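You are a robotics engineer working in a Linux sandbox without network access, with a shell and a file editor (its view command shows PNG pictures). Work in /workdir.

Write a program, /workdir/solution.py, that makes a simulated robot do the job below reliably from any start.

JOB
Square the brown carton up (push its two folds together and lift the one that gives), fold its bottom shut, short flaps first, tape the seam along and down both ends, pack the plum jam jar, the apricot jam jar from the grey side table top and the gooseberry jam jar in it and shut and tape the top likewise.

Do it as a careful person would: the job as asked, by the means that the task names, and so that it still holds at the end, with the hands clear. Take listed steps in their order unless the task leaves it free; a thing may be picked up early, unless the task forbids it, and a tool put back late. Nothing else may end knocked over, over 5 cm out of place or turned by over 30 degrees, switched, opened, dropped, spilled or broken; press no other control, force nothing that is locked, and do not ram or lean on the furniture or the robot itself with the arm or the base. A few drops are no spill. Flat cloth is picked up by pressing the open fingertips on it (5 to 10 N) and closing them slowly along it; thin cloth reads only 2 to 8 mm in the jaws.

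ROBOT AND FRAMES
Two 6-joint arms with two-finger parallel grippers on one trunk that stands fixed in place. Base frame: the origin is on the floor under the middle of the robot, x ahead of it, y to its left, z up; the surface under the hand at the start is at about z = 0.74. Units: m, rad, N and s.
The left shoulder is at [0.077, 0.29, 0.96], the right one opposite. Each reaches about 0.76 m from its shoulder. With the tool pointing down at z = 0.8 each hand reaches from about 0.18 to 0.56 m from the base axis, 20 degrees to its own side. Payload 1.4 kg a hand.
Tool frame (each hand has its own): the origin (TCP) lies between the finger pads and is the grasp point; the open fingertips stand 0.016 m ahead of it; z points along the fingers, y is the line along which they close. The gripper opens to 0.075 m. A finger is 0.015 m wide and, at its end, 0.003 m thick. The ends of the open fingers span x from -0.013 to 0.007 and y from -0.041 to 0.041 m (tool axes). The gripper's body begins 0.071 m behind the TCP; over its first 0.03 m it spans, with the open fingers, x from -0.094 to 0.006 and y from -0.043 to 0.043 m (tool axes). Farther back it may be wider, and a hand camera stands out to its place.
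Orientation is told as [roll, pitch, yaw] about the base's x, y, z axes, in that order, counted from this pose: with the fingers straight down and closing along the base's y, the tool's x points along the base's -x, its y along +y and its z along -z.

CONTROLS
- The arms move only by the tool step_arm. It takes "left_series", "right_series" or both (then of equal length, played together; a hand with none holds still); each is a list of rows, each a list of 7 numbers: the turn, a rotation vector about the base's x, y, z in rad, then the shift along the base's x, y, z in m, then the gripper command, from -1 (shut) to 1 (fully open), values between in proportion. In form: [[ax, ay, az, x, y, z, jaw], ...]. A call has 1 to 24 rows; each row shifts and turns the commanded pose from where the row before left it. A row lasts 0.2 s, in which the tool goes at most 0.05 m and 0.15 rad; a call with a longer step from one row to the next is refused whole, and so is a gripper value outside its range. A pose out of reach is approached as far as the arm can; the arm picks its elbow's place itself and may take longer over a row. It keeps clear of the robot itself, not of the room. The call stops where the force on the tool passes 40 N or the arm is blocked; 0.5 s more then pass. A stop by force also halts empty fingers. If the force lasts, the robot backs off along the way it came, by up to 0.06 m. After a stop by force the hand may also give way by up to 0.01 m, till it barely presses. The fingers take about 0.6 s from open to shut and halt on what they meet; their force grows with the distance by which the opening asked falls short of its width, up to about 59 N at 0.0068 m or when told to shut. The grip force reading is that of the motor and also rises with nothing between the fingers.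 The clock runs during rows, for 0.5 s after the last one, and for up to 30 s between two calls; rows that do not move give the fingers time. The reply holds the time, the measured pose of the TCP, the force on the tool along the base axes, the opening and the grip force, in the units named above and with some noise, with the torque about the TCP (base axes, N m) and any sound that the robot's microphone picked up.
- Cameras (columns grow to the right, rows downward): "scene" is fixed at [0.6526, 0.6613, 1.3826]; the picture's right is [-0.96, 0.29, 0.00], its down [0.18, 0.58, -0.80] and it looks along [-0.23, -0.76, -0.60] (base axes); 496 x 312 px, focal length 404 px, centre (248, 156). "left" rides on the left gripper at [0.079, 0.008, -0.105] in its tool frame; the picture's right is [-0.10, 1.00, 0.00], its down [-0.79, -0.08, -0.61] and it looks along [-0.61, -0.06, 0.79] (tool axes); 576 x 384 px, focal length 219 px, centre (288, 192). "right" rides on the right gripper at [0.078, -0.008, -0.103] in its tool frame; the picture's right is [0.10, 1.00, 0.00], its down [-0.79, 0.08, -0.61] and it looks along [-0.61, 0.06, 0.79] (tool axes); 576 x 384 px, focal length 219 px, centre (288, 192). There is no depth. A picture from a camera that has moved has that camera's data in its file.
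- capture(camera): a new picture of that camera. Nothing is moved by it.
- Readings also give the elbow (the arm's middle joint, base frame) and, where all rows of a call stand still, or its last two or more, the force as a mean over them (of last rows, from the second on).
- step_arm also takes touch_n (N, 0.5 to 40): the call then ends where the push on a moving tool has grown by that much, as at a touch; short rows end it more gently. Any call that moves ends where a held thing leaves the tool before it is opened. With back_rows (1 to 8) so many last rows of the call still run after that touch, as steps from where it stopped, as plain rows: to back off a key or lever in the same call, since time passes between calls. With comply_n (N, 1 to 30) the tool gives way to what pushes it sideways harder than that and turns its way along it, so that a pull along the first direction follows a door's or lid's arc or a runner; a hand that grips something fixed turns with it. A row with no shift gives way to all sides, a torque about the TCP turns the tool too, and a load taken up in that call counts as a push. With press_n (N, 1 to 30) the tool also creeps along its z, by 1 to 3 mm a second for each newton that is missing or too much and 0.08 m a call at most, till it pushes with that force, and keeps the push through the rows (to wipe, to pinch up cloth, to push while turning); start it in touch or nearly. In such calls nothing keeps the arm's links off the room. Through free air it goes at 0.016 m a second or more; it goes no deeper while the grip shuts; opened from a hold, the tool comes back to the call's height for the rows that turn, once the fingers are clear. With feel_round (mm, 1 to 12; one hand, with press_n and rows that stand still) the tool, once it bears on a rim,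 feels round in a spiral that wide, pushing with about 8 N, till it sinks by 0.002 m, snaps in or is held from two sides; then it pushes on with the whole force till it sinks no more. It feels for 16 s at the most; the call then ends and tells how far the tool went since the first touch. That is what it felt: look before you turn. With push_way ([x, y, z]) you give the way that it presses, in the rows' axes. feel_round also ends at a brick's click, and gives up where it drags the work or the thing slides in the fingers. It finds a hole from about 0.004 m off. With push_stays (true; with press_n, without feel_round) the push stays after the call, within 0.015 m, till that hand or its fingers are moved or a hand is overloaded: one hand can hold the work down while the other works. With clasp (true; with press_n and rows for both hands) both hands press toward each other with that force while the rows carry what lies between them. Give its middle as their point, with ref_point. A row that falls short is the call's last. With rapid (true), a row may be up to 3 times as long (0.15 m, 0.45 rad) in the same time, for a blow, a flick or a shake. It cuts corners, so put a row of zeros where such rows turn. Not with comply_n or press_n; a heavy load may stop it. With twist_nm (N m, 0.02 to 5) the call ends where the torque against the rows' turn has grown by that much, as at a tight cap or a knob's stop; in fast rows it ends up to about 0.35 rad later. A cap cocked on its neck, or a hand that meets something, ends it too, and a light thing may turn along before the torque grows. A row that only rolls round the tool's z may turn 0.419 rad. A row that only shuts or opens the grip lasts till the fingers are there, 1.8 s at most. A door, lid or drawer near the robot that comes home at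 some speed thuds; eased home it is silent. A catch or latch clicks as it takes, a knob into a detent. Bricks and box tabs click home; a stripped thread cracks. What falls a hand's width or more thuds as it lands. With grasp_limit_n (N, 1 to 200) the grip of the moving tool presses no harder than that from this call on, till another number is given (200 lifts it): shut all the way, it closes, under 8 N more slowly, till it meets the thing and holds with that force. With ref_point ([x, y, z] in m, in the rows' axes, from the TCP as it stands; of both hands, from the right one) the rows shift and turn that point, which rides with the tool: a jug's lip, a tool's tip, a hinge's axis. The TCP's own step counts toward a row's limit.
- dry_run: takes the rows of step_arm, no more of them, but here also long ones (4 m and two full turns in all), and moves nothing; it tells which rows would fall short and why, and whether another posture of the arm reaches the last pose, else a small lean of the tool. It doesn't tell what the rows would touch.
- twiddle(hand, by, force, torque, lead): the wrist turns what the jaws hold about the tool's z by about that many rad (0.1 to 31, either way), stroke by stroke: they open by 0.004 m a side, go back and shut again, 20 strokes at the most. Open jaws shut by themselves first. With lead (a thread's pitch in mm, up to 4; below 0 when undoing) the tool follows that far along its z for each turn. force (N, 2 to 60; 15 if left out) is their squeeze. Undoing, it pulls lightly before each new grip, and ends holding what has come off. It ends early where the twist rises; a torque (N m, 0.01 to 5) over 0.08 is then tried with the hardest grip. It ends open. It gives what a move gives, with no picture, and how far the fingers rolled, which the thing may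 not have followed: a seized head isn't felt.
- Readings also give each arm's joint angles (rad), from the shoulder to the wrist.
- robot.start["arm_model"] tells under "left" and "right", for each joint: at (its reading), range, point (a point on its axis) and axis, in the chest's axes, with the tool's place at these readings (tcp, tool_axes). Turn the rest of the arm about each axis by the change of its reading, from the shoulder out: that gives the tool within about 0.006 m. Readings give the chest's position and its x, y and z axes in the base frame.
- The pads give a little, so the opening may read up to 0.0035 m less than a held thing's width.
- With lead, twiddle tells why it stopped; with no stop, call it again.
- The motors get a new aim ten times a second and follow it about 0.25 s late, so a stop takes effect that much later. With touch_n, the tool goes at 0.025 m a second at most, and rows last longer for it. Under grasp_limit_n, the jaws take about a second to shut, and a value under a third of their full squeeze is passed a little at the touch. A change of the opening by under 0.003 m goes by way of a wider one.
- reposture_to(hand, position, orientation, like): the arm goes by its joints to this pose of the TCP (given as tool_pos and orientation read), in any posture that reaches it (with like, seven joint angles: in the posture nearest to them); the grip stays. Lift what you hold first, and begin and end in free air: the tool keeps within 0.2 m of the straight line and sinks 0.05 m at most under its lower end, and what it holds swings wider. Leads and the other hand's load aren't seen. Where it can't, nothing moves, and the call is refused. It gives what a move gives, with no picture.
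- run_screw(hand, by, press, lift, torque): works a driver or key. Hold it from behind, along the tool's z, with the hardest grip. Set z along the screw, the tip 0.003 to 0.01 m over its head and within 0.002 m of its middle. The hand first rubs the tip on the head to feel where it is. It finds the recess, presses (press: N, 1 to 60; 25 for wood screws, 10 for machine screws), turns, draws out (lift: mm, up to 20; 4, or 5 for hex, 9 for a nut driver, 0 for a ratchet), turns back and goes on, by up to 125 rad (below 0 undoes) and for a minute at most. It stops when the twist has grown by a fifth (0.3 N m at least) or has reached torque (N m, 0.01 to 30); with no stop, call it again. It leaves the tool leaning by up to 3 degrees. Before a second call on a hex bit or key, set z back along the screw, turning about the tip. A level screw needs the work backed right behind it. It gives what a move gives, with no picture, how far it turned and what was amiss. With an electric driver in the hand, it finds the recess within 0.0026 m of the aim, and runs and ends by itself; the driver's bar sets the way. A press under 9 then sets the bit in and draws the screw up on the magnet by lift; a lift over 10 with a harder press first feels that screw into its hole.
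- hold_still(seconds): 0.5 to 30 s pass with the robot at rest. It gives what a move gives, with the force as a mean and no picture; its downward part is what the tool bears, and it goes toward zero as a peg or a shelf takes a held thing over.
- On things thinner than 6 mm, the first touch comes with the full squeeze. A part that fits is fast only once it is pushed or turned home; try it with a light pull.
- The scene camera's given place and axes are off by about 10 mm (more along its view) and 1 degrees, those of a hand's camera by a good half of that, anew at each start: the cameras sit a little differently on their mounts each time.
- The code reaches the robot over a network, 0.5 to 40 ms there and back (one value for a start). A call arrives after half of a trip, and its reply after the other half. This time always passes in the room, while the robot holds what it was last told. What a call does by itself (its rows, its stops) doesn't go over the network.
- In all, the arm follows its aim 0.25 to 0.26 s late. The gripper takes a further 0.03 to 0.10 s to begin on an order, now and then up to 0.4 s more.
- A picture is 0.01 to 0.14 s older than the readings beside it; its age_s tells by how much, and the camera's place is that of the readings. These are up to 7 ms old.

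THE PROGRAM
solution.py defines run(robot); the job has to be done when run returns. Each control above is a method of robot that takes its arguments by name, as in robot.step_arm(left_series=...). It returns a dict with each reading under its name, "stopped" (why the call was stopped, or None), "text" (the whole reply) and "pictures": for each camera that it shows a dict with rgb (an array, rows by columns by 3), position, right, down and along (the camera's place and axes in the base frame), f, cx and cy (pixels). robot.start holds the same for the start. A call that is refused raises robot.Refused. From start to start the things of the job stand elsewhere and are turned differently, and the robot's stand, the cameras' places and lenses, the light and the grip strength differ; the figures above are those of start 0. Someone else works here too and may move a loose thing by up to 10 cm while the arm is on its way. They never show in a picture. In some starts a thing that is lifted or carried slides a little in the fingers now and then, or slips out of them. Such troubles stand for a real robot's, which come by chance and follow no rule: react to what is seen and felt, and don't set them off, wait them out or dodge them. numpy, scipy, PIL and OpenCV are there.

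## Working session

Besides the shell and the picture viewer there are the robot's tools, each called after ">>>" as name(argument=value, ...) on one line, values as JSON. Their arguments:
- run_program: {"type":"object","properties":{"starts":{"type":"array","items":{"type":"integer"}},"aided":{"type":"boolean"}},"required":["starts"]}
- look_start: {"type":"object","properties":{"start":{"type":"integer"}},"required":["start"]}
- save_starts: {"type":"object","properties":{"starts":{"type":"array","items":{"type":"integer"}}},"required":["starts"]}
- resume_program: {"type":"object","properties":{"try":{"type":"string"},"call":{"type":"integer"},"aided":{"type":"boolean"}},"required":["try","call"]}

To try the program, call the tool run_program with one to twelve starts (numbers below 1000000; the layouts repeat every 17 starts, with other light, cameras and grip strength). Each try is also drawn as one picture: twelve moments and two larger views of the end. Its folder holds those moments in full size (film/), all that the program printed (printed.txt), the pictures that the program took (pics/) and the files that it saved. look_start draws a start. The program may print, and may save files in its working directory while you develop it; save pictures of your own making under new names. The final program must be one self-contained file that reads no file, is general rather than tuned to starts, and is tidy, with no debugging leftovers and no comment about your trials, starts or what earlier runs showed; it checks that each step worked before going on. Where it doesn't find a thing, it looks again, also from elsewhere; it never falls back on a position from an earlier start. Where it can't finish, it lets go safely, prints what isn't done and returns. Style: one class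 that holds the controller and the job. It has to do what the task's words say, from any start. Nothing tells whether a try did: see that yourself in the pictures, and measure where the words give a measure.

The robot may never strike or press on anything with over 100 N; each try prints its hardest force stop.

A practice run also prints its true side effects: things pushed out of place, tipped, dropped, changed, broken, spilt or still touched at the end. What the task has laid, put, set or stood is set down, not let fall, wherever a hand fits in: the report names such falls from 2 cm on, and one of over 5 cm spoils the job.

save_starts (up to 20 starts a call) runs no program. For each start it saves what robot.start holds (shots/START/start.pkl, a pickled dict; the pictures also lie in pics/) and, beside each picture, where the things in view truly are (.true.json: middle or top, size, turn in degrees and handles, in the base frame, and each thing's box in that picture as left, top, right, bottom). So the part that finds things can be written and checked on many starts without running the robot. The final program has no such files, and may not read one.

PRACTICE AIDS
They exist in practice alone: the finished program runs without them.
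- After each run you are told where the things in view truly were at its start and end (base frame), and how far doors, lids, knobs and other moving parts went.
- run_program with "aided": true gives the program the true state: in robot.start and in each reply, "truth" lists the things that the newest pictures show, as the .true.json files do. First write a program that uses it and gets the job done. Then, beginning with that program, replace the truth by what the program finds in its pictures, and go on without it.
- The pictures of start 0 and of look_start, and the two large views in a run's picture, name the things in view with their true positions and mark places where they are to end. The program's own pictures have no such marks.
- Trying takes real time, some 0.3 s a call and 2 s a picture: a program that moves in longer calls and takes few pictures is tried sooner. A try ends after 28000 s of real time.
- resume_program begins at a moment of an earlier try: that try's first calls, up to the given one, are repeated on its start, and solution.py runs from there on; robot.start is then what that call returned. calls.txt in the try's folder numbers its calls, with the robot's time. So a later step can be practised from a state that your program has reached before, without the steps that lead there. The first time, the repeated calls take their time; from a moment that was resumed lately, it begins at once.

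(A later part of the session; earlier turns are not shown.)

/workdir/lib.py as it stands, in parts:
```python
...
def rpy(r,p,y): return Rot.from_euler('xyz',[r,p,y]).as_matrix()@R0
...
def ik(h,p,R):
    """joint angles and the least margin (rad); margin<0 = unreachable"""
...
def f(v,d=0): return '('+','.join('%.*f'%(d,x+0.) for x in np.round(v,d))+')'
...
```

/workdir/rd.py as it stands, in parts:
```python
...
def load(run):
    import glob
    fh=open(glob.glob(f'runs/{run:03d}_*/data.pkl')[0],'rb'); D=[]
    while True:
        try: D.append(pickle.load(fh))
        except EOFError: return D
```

```bash
cd /workdir; cat viz.py mont.py rd.py; cat solution.py; ls runs; cat shots/0/*.true.json 2>/dev/null | head -100; ls shots/0 shots/0/pics
```

```text
from lib import *
import cv2
def cam(f):
    c=json.load(open(f.replace('.png','.json'))); c={k:np.array(v) for k,v in c.items()}; c['rgb']=cv2.imread(f)[:,:,::-1].copy(); return c
def proj(c,P):
    d=np.asarray(P,float)-c['position']; z=d@c['along']
    return np.stack([c['cx']+c['f']*(d@c['right'])/z,c['cy']+c['f']*(d@c['down'])/z],-1)
def ray(c,px):
    px=np.asarray(px,float); return c['along']+np.multiply.outer((px[...,0]-c['cx'])/c['f'],c['right'])+np.multiply.outer((px[...,1]-c['cy'])/c['f'],c['down'])
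def back(c,px,z):
    d=ray(c,px); return c['position']+d*((z-c['position'][2])/d[...,2])[...,None]
def boxedges(lo,hi):
    E=[]
    for a in range(3):
        for i in (0,1):
            for j in (0,1):
                p=np.zeros(3);q=np.zeros(3);b,c=(a+1)%3,(a+2)%3
                p[a]=lo[a];q[a]=hi[a];p[b]=q[b]=(lo,hi)[i][b];p[c]=q[c]=(lo,hi)[j][c];E.append((p,q))
    return E
def draw(c,E,s=2,col=(0,255,0),im=None):
    if im is None: im=cv2.resize(c['rgb'],None,fx=s,fy=s,interpolation=cv2.INTER_CUBIC)
    for p,q in E:
        P=np.linspace(p,q,12); ok=(P-c['position'])@c['along']>0.01
        if ok.sum()>1: cv2.polylines(im,[np.clip(proj(c,P[ok])*s*16,-1e6,1e6).astype(np.int32)],False,col,1,cv2.LINE_AA,4)
    return im
def save(ims,cols=2,out='v/m.png'):
    h=max(i.shape[0] for i in ims);w=max(i.shape[1] for i in ims); rows=(len(ims)+cols-1)//cols
    W=np.zeros((h*rows,w*cols,3),np.uint8)
    for k,i in enumerate(ims): W[k//cols*h:k//cols*h+i.shape[0],k%cols*w:k%cols*w+i.shape[1]]=i
    cv2.imwrite(out,W[:,:,::-1])
def ortho(c,O,u,v,lo,hi,res=0.001):
    a=np.arange(lo[0],hi[0],res); b=np.arange(lo[1],hi[1],res)
    P=O+a[None,:,None]*u+b[:,None,None]*v; m=proj(c,P).astype(np.float32)-0.5
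    m[(P-c['position'])@c['along']<0.01]=-10
    return cv2.remap(c['rgb'],m[...,0],m[...,1],cv2.INTER_CUBIC)
def tri(obs):
    M=np.zeros((3,3));b=np.zeros(3)
    for c,px in obs:
        d=unit(ray(c,px)); Q=np.eye(3)-np.outer(d,d); M+=Q; b+=Q@c['position']
    return np.linalg.solve(M,b)
import sys
from PIL import Image, ImageDraw
def mont(files,out,cols=2,scale=1.0,crop=None):
    ims=[Image.open(f).convert('RGB') for f in files]
    if crop: ims=[i.crop(crop) for i in ims]
    ims=[i.resize((int(i.width*scale),int(i.height*scale)),Image.LANCZOS) for i in ims]
    w=max(i.width for i in ims);h=max(i.height for i in ims)
    rows=(len(ims)+cols-1)//cols
    W=Image.new('RGB',(w*cols,h*rows))
    for k,i in enumerate(ims):
        ImageDraw.Draw(i).text((3,3),files[k].split('/')[-1],fill=(255,0,255))
        W.paste(i,((k%cols)*w,(k//cols)*h))
    W.save(out)
if __name__=='__main__':
    crop=None
    a=sys.argv[1:]
    if a[0].startswith('crop='): crop=tuple(int(x) for x in a.pop(0)[5:].split(','))
    mont(a[2:],'v/m.png',int(a[0]),float(a[1]),crop)
from lib import *
def load(run):
    import glob
    fh=open(glob.glob(f'runs/{run:03d}_*/data.pkl')[0],'rb'); D=[]
    while True:
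        try: D.append(pickle.load(fh))
        except EOFError: return D
import sys; sys.path.insert(0,'/workdir')
from body import *
def run(robot):
    b=Bot(robot); W=World(b); rng=np.random.default_rng(1)
    t=b.T['inside']; a=np.radians(t['yaw']+180); u=A(np.cos(a),np.sin(a),0); v=np.cross(u,UP); C=A(*t['top'][:2],0.74)+0.042*v-0.07*u
    park={'left':(A(0.25,0.35,0.98),rpy(0,0,0)),'right':(A(0.25,-0.45,0.98),rpy(0,0,0))}
    jmove(b,'left',*park['left'])
    for h in ('right','left'):
        n=0
        while n<16:
            R=tool(rng.uniform(-3.14,3.14),rng.uniform(0,1.3),rng.uniform(-3.14,3.14))
            aim=R@unit((-0.25,rng.uniform(-.3,.3),1))
            if aim[2]>-0.4: continue
            p=C-aim*rng.uniform(0.22,0.36)-R@CAMX[h][0]
            q,m=ik(h,p,R)
            if m<0.1 or p[2]<0.83: continue
            q0=ik(h,*b.cmd[h])[0]; ok=True
            for k in np.linspace(0,1,10):
                P=fk(h,q0+(q-q0)*k)
                if W.clear(h,*P,0.075)[0]<0.025 or P[0][2]<0.82: ok=False;break
            if not ok: continue
            jmove(b,h,p,R,jaw=[1,0,-1,1][n%4]); b.path(**{h:[(None,)]},log=0); b.pic(h); n+=1
        jmove(b,h,*park[h])
    b.pic('scene')
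002_start0
003_start0
004_start0
005_start0
006_start0
007_start2
008_start2
009_start2
010_start0
011_start0
012_start2
013_start0
013_start8
shots/0:
pics
start.pkl

shots/0/pics:
000_left.json
000_left.png
000_left.true.json
000_right.json
000_right.png
000_right.true.json
000_scene.json
000_scene.png
000_scene.true.json
```

```bash
cd /workdir; python3 -c "
import json
for t in json.load(open('shots/0/pics/000_scene.true.json')): print(t)
" ; python3 mont.py 2 1.6 start0/pics/000_scene.png start0/pics/000_right.png; ls runs/013_start0 runs/013_start0/pics | head -30
```

```text
time_s
things
runs/013_start0:
calls.txt
data.pkl
film
film.png
pics
printed.txt
solution.py

runs/013_start0/pics:
000_left.json
000_left.png
000_right.json
000_right.png
000_scene.json
000_scene.png
005_right.json
005_right.png
009_right.json
009_right.png
012_right.json
012_right.png
017_right.json
017_right.png
022_right.json
022_right.png
026_right.json
026_right.png
031_right.json
031_right.png
```

View /workdir/v/m.png

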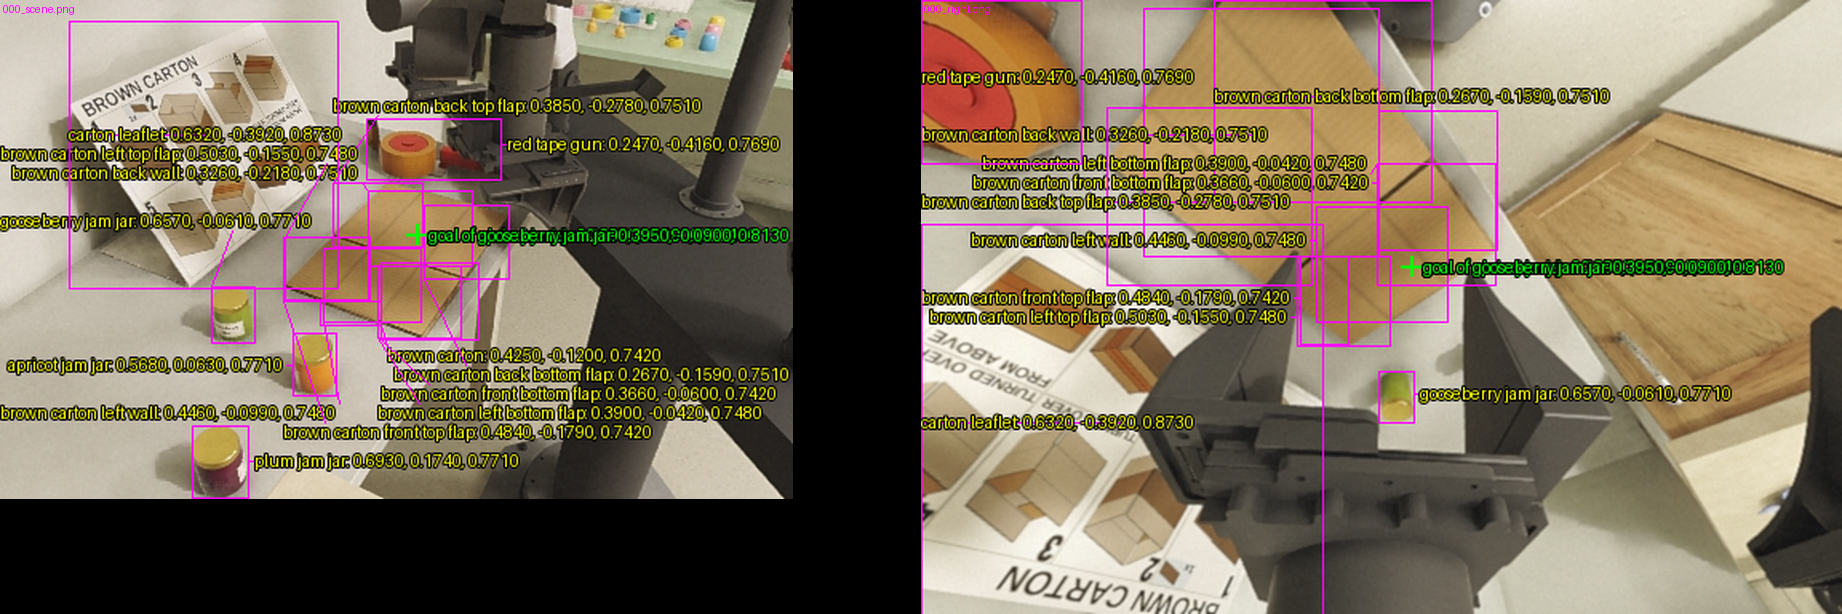

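```bash
cd /workdir; python3 -c "
import json
for t in json.load(open('shots/0/pics/000_scene.true.json'))['things']: print(t)
" ; cat runs/013_start0/pics/005_right.json; python3 -c "
from rd import *
D=load(13); print(D[5][1]['text']); print(D[5][1].keys())"
```

```text
{'name': 'brown carton', 'centre': [0.425, -0.12, 0.742], 'size': [0.2, 0.096, 0.004], 'yaw': -135.0, 'tilt': 0, 'foot_top_z': [0.74, 0.743], 'box': [200, 188, 238, 203]}
{'name': 'plum jam jar', 'centre': [0.693, 0.174, 0.771], 'size': [0.051, 0.051, 0.062], 'yaw': -81.0, 'tilt': 0, 'foot_top_z': [0.74, 0.802], 'box': [120, 266, 155, 311]}
{'name': 'brown carton inside', 'top': [0.395, -0.09, 0.813], 'size': [0.188, 0.128], 'yaw': -135.0}
{'name': 'apricot jam jar', 'centre': [0.568, 0.063, 0.771], 'size': [0.051, 0.051, 0.062], 'yaw': 64.0, 'tilt': 0, 'foot_top_z': [0.74, 0.802], 'box': [183, 208, 210, 247]}
{'name': 'gooseberry jam jar', 'centre': [0.657, -0.061, 0.771], 'size': [0.051, 0.051, 0.062], 'yaw': 150.0, 'tilt': 0, 'foot_top_z': [0.74, 0.802], 'box': [132, 179, 159, 214]}
{'name': 'brown carton back bottom flap', 'centre': [0.267, -0.159, 0.751], 'handles': [[0.225, -0.162, 0.751]], 'moves': 'turns', 'axis': [-0.71, -0.7, 0.0], 'pivot': [0.292, -0.184, 0.751], 'now': 0.0, 'shut_open': [90.0, 0.0], 'box': [265, 128, 318, 174]}
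{'name': 'brown carton back wall', 'centre': [0.326, -0.218, 0.751], 'moves': 'turns', 'axis': [-0.7, 0.71, 0.0], 'pivot': [0.255, -0.289, 0.749], 'now': 178.0, 'shut_open': [90.0, 0.0], 'box': [230, 119, 295, 166]}
{'name': 'brown carton front bottom flap', 'centre': [0.366, -0.06, 0.742], 'handles': [[0.37, -0.018, 0.742]], 'moves': 'turns', 'axis': [0.71, 0.7, 0.0], 'pivot': [0.391, -0.086, 0.742], 'now': 0.0, 'shut_open': [90.0, 0.0], 'box': [238, 164, 299, 212]}
{'name': 'brown carton left bottom flap', 'centre': [0.39, -0.042, 0.748], 'handles': [[0.355, -0.038, 0.749]], 'moves': 'turns', 'axis': [-0.71, -0.7, 0.03], 'pivot': [0.415, -0.067, 0.748], 'now': 0.0, 'shut_open': [90.0, 0.0], 'box': [236, 166, 288, 211]}
{'name': 'brown carton left wall', 'centre': [0.446, -0.099, 0.748], 'moves': 'turns', 'axis': [-0.7, 0.71, 0.0], 'pivot': [0.397, -0.148, 0.749], 'now': 2.0, 'shut_open': [90.0, 0.0], 'box': [202, 155, 263, 201]}
{'name': 'brown carton back top flap', 'centre': [0.385, -0.278, 0.751], 'handles': [[0.404, -0.297, 0.751]], 'moves': 'turns', 'axis': [0.71, 0.7, 0.0], 'pivot': [0.36, -0.252, 0.751], 'now': 0.0, 'shut_open': [90.0, 0.0], 'box': [208, 114, 264, 154]}
{'name': 'brown carton front top flap', 'centre': [0.484, -0.179, 0.742], 'handles': [[0.503, -0.199, 0.742]], 'moves': 'turns', 'axis': [-0.71, -0.7, 0.0], 'pivot': [0.459, -0.154, 0.742], 'now': 0.0, 'shut_open': [90.0, 0.0], 'box': [177, 148, 230, 188]}
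{'name': 'brown carton left top flap', 'centre': [0.503, -0.155, 0.748], 'handles': [[0.522, -0.175, 0.748]], 'moves': 'turns', 'axis': [0.71, 0.7, -0.03], 'pivot': [0.478, -0.13, 0.748], 'now': 0.0, 'shut_open': [90.0, 0.0], 'box': [178, 148, 231, 187]}
{'name': 'red tape gun', 'centre': [0.247, -0.416, 0.769], 'size': [0.307, 0.125, 0.058], 'yaw': -40.0, 'tilt': 0, 'foot_top_z': [0.74, 0.798], 'handles': [[0.164, -0.369, 0.769]], 'box': [229, 74, 313, 112]}
{'name': 'carton leaflet', 'centre': [0.632, -0.392, 0.873], 'size': [0.42, 0.193, 0.265], 'yaw': -135.0, 'tilt': 0, 'foot_top_z': [0.74, 1.005], 'box': [43, 13, 211, 180]}
{"position": [0.3877, -0.1752, 0.9767], "right": [-0.9001, -0.4312, 0.061], "down": [-0.3621, 0.8189, 0.4452], "along": [-0.242, 0.3787, -0.8933], "f": 218.9, "cx": 288.0, "cy": 192.0, "age_s": 0.104}t: 14.5
left_tool_pos: [0.2521, 0.3512, 0.9801]
left_orientation: [0.007, 0.0, 0.0]
left_ft_force: [1.5, -0.4, -0.6]
left_wrist_torque: [0.03, -0.04, -0.01]
left_width: 0.0749
left_grip_force: 0.1
left_joint angles: [-0.209, -0.119, 0.0, 1.937, 1.321, 1.576, -0.211]
left_elbow: [0.049, 0.2977, 1.2221]
right_tool_pos: [0.3788, -0.2882, 0.9668]
right_orientation: [0.314, 0.035, -0.669]
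right_ft_force: [-0.7, 0.7, -2.3]
right_wrist_torque: [-0.06, -0.07, 0.06]
right_width: 0.0
right_grip_force: 46.3
right_joint angles: [-0.18, 0.194, 0.0, 1.707, 1.121, 1.278, 0.513]
right_elbow: [0.1299, -0.313, 1.219]
right joints allow a turn about the tool's z of: [1.571, -2.618]
chest position: [-0.0, -0.0001, 0.9598]
chest axes: [[1.0, 0.0, 0.0], [0.0, 1.0, 0.0], [0.0, 0.0, 1.0]]
dict_keys(['stopped', 'text', 't', 'left_tool_pos', 'left_orientation', 'left_ft_force', 'left_wrist_torque', 'left_width', 'left_grip_force', 'left_joint angles', 'left_elbow', 'right_tool_pos', 'right_orientation', 'right_ft_force', 'right_wrist_torque', 'right_width', 'right_grip_force', 'right_joint angles', 'right_elbow', "right joints allow a turn about the tool's z of", 'chest position', 'chest axes', 'truth'])
```

```bash
cd /workdir; python3 mont.py 4 0.8 $(ls runs/013_start0/pics/*_right.png | tail -16); cat runs/013_start0/calls.txt | head -20
```

```text
1 2.8 s step_arm
2 8.0 s step_arm
3 8.7 s step_arm
4 8.7 s capture
5 13.5 s step_arm
6 14.2 s step_arm
7 14.3 s capture
8 16.4 s step_arm
9 17.2 s step_arm
10 17.2 s capture
11 22.6 s step_arm
12 24.1 s step_arm
13 24.9 s step_arm
14 24.9 s capture
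15 30.3 s step_arm
16 34.1 s step_arm
17 34.9 s step_arm
18 34.9 s capture
19 37.6 s step_arm
20 38.4 s step_arm
```

View /workdir/v/m.png

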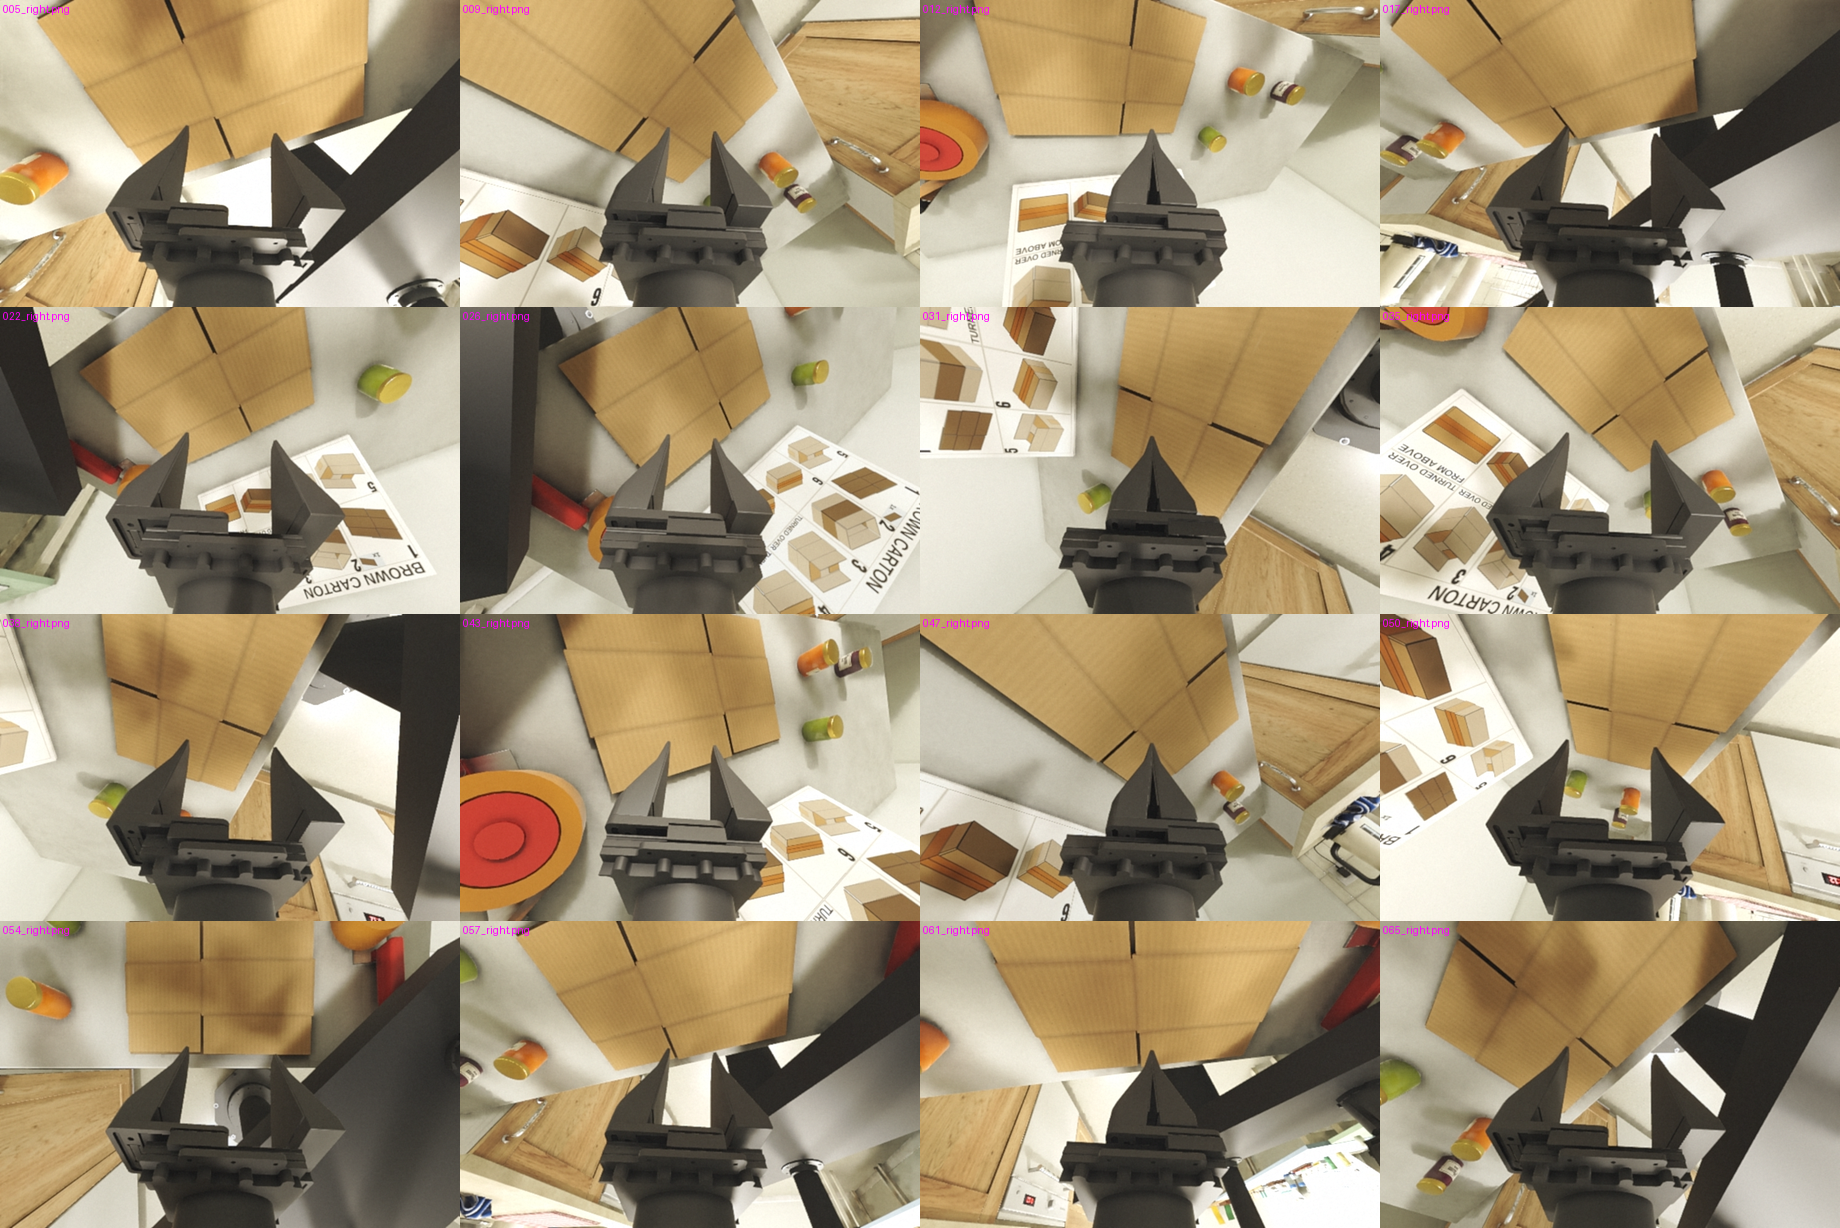

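```bash
cd /workdir; cat > an1.py <<'E'
from lib import *
import glob
def loadp(d):
    fh=open(d+'/data.pkl','rb'); D=[]
    while True:
        try: D.append(pickle.load(fh))
        except EOFError: return D
if __name__=='__main__':
  for d in ('runs/013_start0','runs/013_start8'):
    D=loadp(d)
    for h in ('right','left'):
        print(d,h); prev=None; rows=[]
        for i,(c,r) in enumerate(D):
            qc=ik(h,*c[h])[0]; q=ik(h,np.array(r[h+'_tool_pos']),rpy(*r[h+'_orientation']))[0]
            if prev is not None and np.abs(qc-prev).max()>1e-3:
                dq=qc-prev; q2=ik(h,np.array(D[min(i+1,len(D)-1)][1][h+'_tool_pos']),rpy(*D[min(i+1,len(D)-1)][1][h+'_orientation']))[0]
                print(f(qc,2),f(dq,2),f((qc-q)*1000),f((qc-q2)*1000) if i+1<len(D) and np.abs(ik(h,*D[i+1][0][h])[0]-qc).max()<1e-3 else '')
            prev=qc
E
python3 an1.py
```

```text
runs/013_start0 right
(0.73,0.51,1.72,1.02,1.75,-1.19) (0.20,0.26,0.22,-0.36,0.18,-1.72) (1,3,4,-8,2,-6) (1,4,-4,-2,2,-5)
(0.25,0.63,1.49,1.01,1.32,0.35) (-0.48,0.12,-0.22,-0.01,-0.43,1.54) (-3,0,4,0,1,3) (-4,1,5,-2,-1,3)
(0.15,0.15,1.76,1.02,1.33,0.86) (-0.10,-0.48,0.27,0.01,0.01,0.51) (3,-8,15,-7,2,7) (4,-9,16,-7,4,9)
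(0.48,-0.14,2.41,0.69,1.42,-1.36) (0.33,-0.28,0.65,-0.33,0.09,-2.21) (0,-1,-3,0,6,-9) (1,-1,-3,0,4,-8)
(0.37,0.21,1.71,1.14,1.68,1.70) (-0.11,0.34,-0.71,0.45,0.26,3.05) (-1,5,-6,4,3,3) (-1,5,-6,4,3,2)
(-0.38,-0.20,2.42,0.78,1.03,1.00) (-0.75,-0.41,0.71,-0.35,-0.65,-0.69) (-10,-3,1,2,-9,-17) (-10,-2,-1,4,-8,-19)
(0.82,0.78,1.37,1.20,2.25,-0.02) (1.20,0.98,-1.05,0.42,1.23,-1.02) (3,8,-7,5,3,-3) (1,10,-8,9,4,-3)
(0.34,0.43,1.44,1.30,1.66,0.34) (-0.48,-0.34,0.07,0.10,-0.59,0.36) (-1,-4,2,9,-6,6) (0,-4,0,11,-9,6)
(0.70,0.41,1.73,1.00,1.71,-0.34) (0.36,-0.02,0.29,-0.30,0.05,-0.68) (0,-3,11,-10,6,-5) (0,-3,10,-9,6,-5)
(-0.42,0.72,1.72,1.13,0.90,0.43) (-1.12,0.30,-0.01,0.14,-0.81,0.76) (-1,6,-5,9,-4,-2) (-2,4,-3,7,-7,0)
(0.08,0.61,1.56,1.03,1.19,-0.03) (0.50,-0.11,-0.16,-0.10,0.29,-0.46) (5,-10,3,-5,7,-5) (3,-11,5,-4,3,-5)
(0.41,0.10,2.15,0.50,1.68,-0.40) (0.33,-0.51,0.60,-0.53,0.49,-0.37) (4,-7,3,1,7,-4) (5,-8,4,-1,7,-4)
(1.24,0.39,1.80,1.26,2.16,-0.96) (0.83,0.29,-0.36,0.76,0.48,-0.56) (6,10,-13,13,4,3) (7,11,-12,14,4,4)
(0.53,0.17,1.90,1.06,1.54,-1.44) (-0.72,-0.21,0.10,-0.20,-0.62,-0.49) (-5,-6,1,-1,-2,-2) (-6,-6,0,-1,-4,-3)
(0.51,0.62,1.46,1.29,1.50,-1.75) (-0.01,0.44,-0.43,0.23,-0.04,-0.31) (-3,8,-2,1,-4,-1) (-1,8,-2,1,-2,-1)
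(0.76,0.46,1.76,1.01,1.71,-0.68) (0.25,-0.15,0.30,-0.28,0.22,1.08) (3,-6,3,-4,6,9) (3,-5,2,-5,5,10)
(-0.57,0.02,1.80,1.32,1.57,-0.57) (-1.33,-0.44,0.04,0.30,-0.14,0.11) (-2,-8,2,11,-3,1) (-3,-9,2,10,-4,2)
runs/013_start0 left
(1.03,0.84,0.87,1.31,1.53,-1.81) (1.24,0.96,-1.07,-0.01,-0.04,-1.60) (6,4,3,-4,3,3) (6,5,2,-3,1,1)
(0.77,0.55,1.55,0.58,1.11,-0.87) (-0.26,-0.29,0.68,-0.73,-0.43,0.94) (-3,-14,11,-9,-3,3) (-2,-14,9,-8,-4,3)
(0.54,0.79,1.38,0.52,0.63,0.36) (-0.23,0.25,-0.17,-0.06,-0.48,1.23) (-4,9,2,0,-8,1) (-4,9,2,1,-8,1)
(1.23,0.66,1.27,0.82,2.00,-0.05) (0.69,-0.13,-0.11,0.30,1.37,-0.42) (3,-12,-2,3,2,-2) (4,-12,-3,4,2,-1)
(0.89,0.97,0.88,1.02,1.20,-1.19) (-0.34,0.30,-0.38,0.20,-0.80,-1.14) (-1,8,-5,7,-1,-5) (-1,5,-3,5,0,-4)
(0.75,0.14,2.10,0.24,1.34,0.34) (-0.14,-0.83,1.22,-0.78,0.14,1.53) (1,-2,-1,-4,5,8) (0,-2,-2,-2,5,10)
(1.23,0.79,1.12,0.86,1.97,-0.54) (0.47,0.65,-0.98,0.62,0.63,-0.88) (1,10,-7,3,0,1) (2,11,-7,5,0,1)
(0.84,0.89,0.98,0.85,1.27,-0.81) (-0.38,0.10,-0.13,0.00,-0.70,-0.27) (-4,18,-23,11,-2,-3) (-5,20,-26,14,-4,-4)
(1.08,0.79,1.27,0.75,1.54,-1.63) (0.24,-0.11,0.29,-0.10,0.27,-0.83) (1,-9,6,-4,1,-4) (1,-11,7,-6,1,-6)
(1.11,0.63,1.24,0.86,1.69,-1.09) (0.03,-0.15,-0.03,0.11,0.15,0.54) (3,-6,-1,-4,3,0) (2,-6,-2,-4,3,1)
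(1.07,0.41,2.04,-0.10,1.57,-1.43) (-0.04,-0.23,0.80,-0.95,-0.12,-0.34) (-4,-9,4,-7,-8,-2) (-4,-8,3,-9,-8,-2)
(1.09,0.27,1.79,0.38,1.71,0.99) (0.02,-0.13,-0.25,0.48,0.13,2.42) (-3,-10,-3,5,-2,4) (-2,-10,-2,4,-1,5)
(0.55,1.15,0.87,0.92,0.51,-0.32) (-0.55,0.88,-0.92,0.54,-1.19,-1.31) (-2,26,-40,38,-4,-18) (-2,25,-37,36,-4,-17)
(0.89,0.18,2.18,0.29,1.55,1.62) (0.34,-0.98,1.31,-0.64,1.04,1.94) (5,-4,4,-6,6,2) (3,-5,4,-8,5,3)
(0.78,0.84,0.82,1.07,1.39,1.56) (-0.11,0.66,-1.36,0.78,-0.16,-0.06) (-4,20,-33,24,-6,-2) (-4,20,-30,22,-6,-2)
(1.24,0.85,1.19,0.91,1.86,-1.95) (0.45,0.01,0.37,-0.15,0.47,-3.51) (1,0,-1,-3,2,-4) (1,1,-1,-3,4,-3)
(-0.21,-0.13,1.94,1.32,1.57,-0.21) (-1.45,-0.98,0.76,0.41,-0.29,1.74) (-5,-4,1,7,-8,2) 
runs/013_start8 right
(0.46,0.30,2.03,0.87,1.77,-1.47) (0.29,0.21,0.22,-0.37,0.21,-1.64) (-2,3,4,-7,1,-7) (-1,3,4,-6,1,-7)
(-0.01,0.61,1.53,1.07,1.33,0.07) (-0.47,0.31,-0.51,0.20,-0.44,1.54) (-4,6,-4,1,-5,5) (-4,7,-5,3,-5,5)
(-0.18,0.19,1.71,1.12,1.28,0.51) (-0.17,-0.42,0.18,0.06,-0.05,0.44) (-4,-5,3,1,-3,1) (-5,-3,1,4,-4,1)
(-0.03,-0.20,2.46,0.80,1.35,-1.88) (0.15,-0.39,0.75,-0.32,0.08,-2.39) (3,0,-3,1,4,-1) (1,0,-4,1,4,-1)
(0.03,0.13,1.80,1.09,1.64,1.36) (0.06,0.33,-0.66,0.29,0.29,3.24) (1,4,-8,6,4,1) (2,4,-8,6,4,4)
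(-0.76,0.11,2.12,1.00,1.02,0.55) (-0.79,-0.02,0.32,-0.09,-0.62,-0.80) (-2,-1,4,-8,-5,2) (-3,-1,4,-8,-5,1)
(0.60,0.48,1.86,0.82,2.28,-0.30) (1.36,0.37,-0.26,-0.18,1.26,-0.86) (1,3,-3,-10,2,-6) (1,6,-6,-5,2,-5)
(0.04,0.35,1.55,1.24,1.67,0.05) (-0.56,-0.13,-0.31,0.41,-0.61,0.35) (-3,-4,-5,4,-4,1) (-3,-6,-3,0,-6,0)
(0.42,0.20,2.01,0.88,1.71,-0.62) (0.37,-0.15,0.46,-0.35,0.04,-0.67) (5,1,-3,-3,3,-2) (3,2,-4,-4,3,-1)
(0.91,0.71,1.55,1.31,2.20,-1.09) (0.50,0.50,-0.46,0.43,0.50,-0.47) (-1,7,-10,8,1,-5) (0,6,-7,5,4,-5)
(-0.19,0.67,1.46,1.17,1.22,-0.32) (-1.10,-0.04,-0.09,-0.14,-0.98,0.77) (-2,-4,-7,2,-6,7) (-2,-4,-7,1,-6,7)
(0.04,0.02,2.25,0.48,1.53,-0.74) (0.23,-0.66,0.79,-0.69,0.31,-0.42) (4,-3,3,-8,3,0) (5,-4,5,-10,4,1)
(1.08,0.00,2.26,1.07,2.20,-1.15) (1.04,-0.02,0.02,0.59,0.67,-0.41) (3,-3,3,0,5,-7) (3,-2,1,2,4,-6)
(0.17,0.05,2.04,1.05,1.54,-1.80) (-0.91,0.05,-0.23,-0.02,-0.67,-0.65) (0,7,-9,4,-9,0) (-1,7,-9,6,-11,-1)
(0.49,0.24,2.08,0.88,1.74,-0.95) (0.32,0.19,0.04,-0.17,0.20,0.85) (6,8,-4,-1,4,9) (6,7,-4,0,4,9)
(-0.02,0.30,1.85,0.92,1.66,1.48) (-0.51,0.06,-0.23,0.04,-0.07,2.43) (2,4,-5,1,-4,11) (2,4,-5,1,-4,12)
(-0.57,0.02,1.80,1.32,1.57,-0.57) (-0.55,-0.27,-0.04,0.40,-0.09,-2.05) (0,-7,-7,7,-4,-3) (0,-7,-6,7,-6,-3)
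runs/013_start8 left
(0.92,0.90,0.95,0.77,1.18,-0.73) (1.13,1.03,-1.00,-0.56,-0.39,-0.52) (1,8,-5,-3,-1,-5) (1,9,-8,2,0,-4)
(0.71,1.06,0.91,0.54,0.72,0.60) (-0.21,0.15,-0.04,-0.23,-0.46,1.33) (-5,7,-1,2,-7,-4) (-2,4,0,3,-6,-4)
(0.94,0.43,1.71,0.30,1.46,0.49) (0.23,-0.63,0.80,-0.24,0.74,-0.11) (5,-12,13,-12,8,-2) (2,-8,-1,2,3,-3)
(1.18,0.74,1.49,0.12,1.65,-1.36) (0.23,0.31,-0.22,-0.17,0.19,-1.85) (3,5,0,-4,3,0) (3,5,0,-4,2,0)
(1.19,0.68,1.18,0.60,1.77,1.07) (0.01,-0.06,-0.31,0.47,0.12,2.43) (3,-7,-1,1,3,4) (3,-7,-2,2,3,5)
(1.05,0.49,1.74,0.41,1.63,1.76) (-0.14,-0.19,0.56,-0.18,-0.14,0.69) (-3,-9,4,-7,-9,3) (-3,-9,3,-5,-9,5)
(0.63,0.80,1.45,0.30,0.83,1.12) (-0.42,0.30,-0.29,-0.11,-0.80,-0.64) (0,4,-4,-4,-1,0) (0,6,-5,-3,-3,0)
(1.14,0.35,2.02,0.10,1.62,-1.75) (0.51,-0.45,0.58,-0.20,0.78,-2.86) (4,-6,0,4,7,-6) (4,-7,0,3,7,-6)
(0.96,0.73,1.39,0.46,1.54,1.22) (-0.18,0.38,-0.64,0.37,-0.07,2.97) (-3,2,3,-3,-7,0) (-3,2,4,-5,-7,0)
(1.11,0.91,0.78,0.94,1.72,0.18) (0.15,0.19,-0.61,0.48,0.18,-1.04) (3,8,-3,4,1,-7) (3,9,-10,9,1,-3)
(0.72,0.62,1.81,-0.05,1.05,0.79) (-0.39,-0.29,1.03,-0.99,-0.67,0.60) (-3,-8,10,-17,-10,8) (-3,-9,10,-18,-12,7)
(1.14,0.74,1.20,0.72,1.55,-1.22) (0.41,0.11,-0.61,0.77,0.50,-2.01) (3,7,-4,6,6,-2) (3,6,-3,5,5,-4)
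(1.16,0.89,1.07,0.80,1.62,-1.92) (0.03,0.15,-0.13,0.08,0.07,-0.70) (4,12,-17,16,7,-3) (4,12,-16,15,7,-3)
(1.25,0.57,1.45,0.69,1.81,-1.80) (0.09,-0.32,0.39,-0.11,0.20,0.13) (2,-8,-3,5,3,6) (3,-8,-3,4,5,4)
(1.27,0.76,1.40,0.29,1.89,-0.39) (0.02,0.18,-0.05,-0.40,0.08,1.41) (1,6,-2,-2,-2,2) (2,6,-2,-2,-2,2)
(0.80,1.00,0.82,0.77,0.88,-1.69) (-0.47,0.25,-0.58,0.48,-1.01,-1.30) (-1,7,-5,9,-3,-4) (-2,9,-13,15,-3,-7)
(-0.21,-0.13,1.94,1.32,1.57,-0.21) (-1.01,-1.13,1.12,0.55,0.69,1.48) (-9,-1,4,6,0,0) 
```

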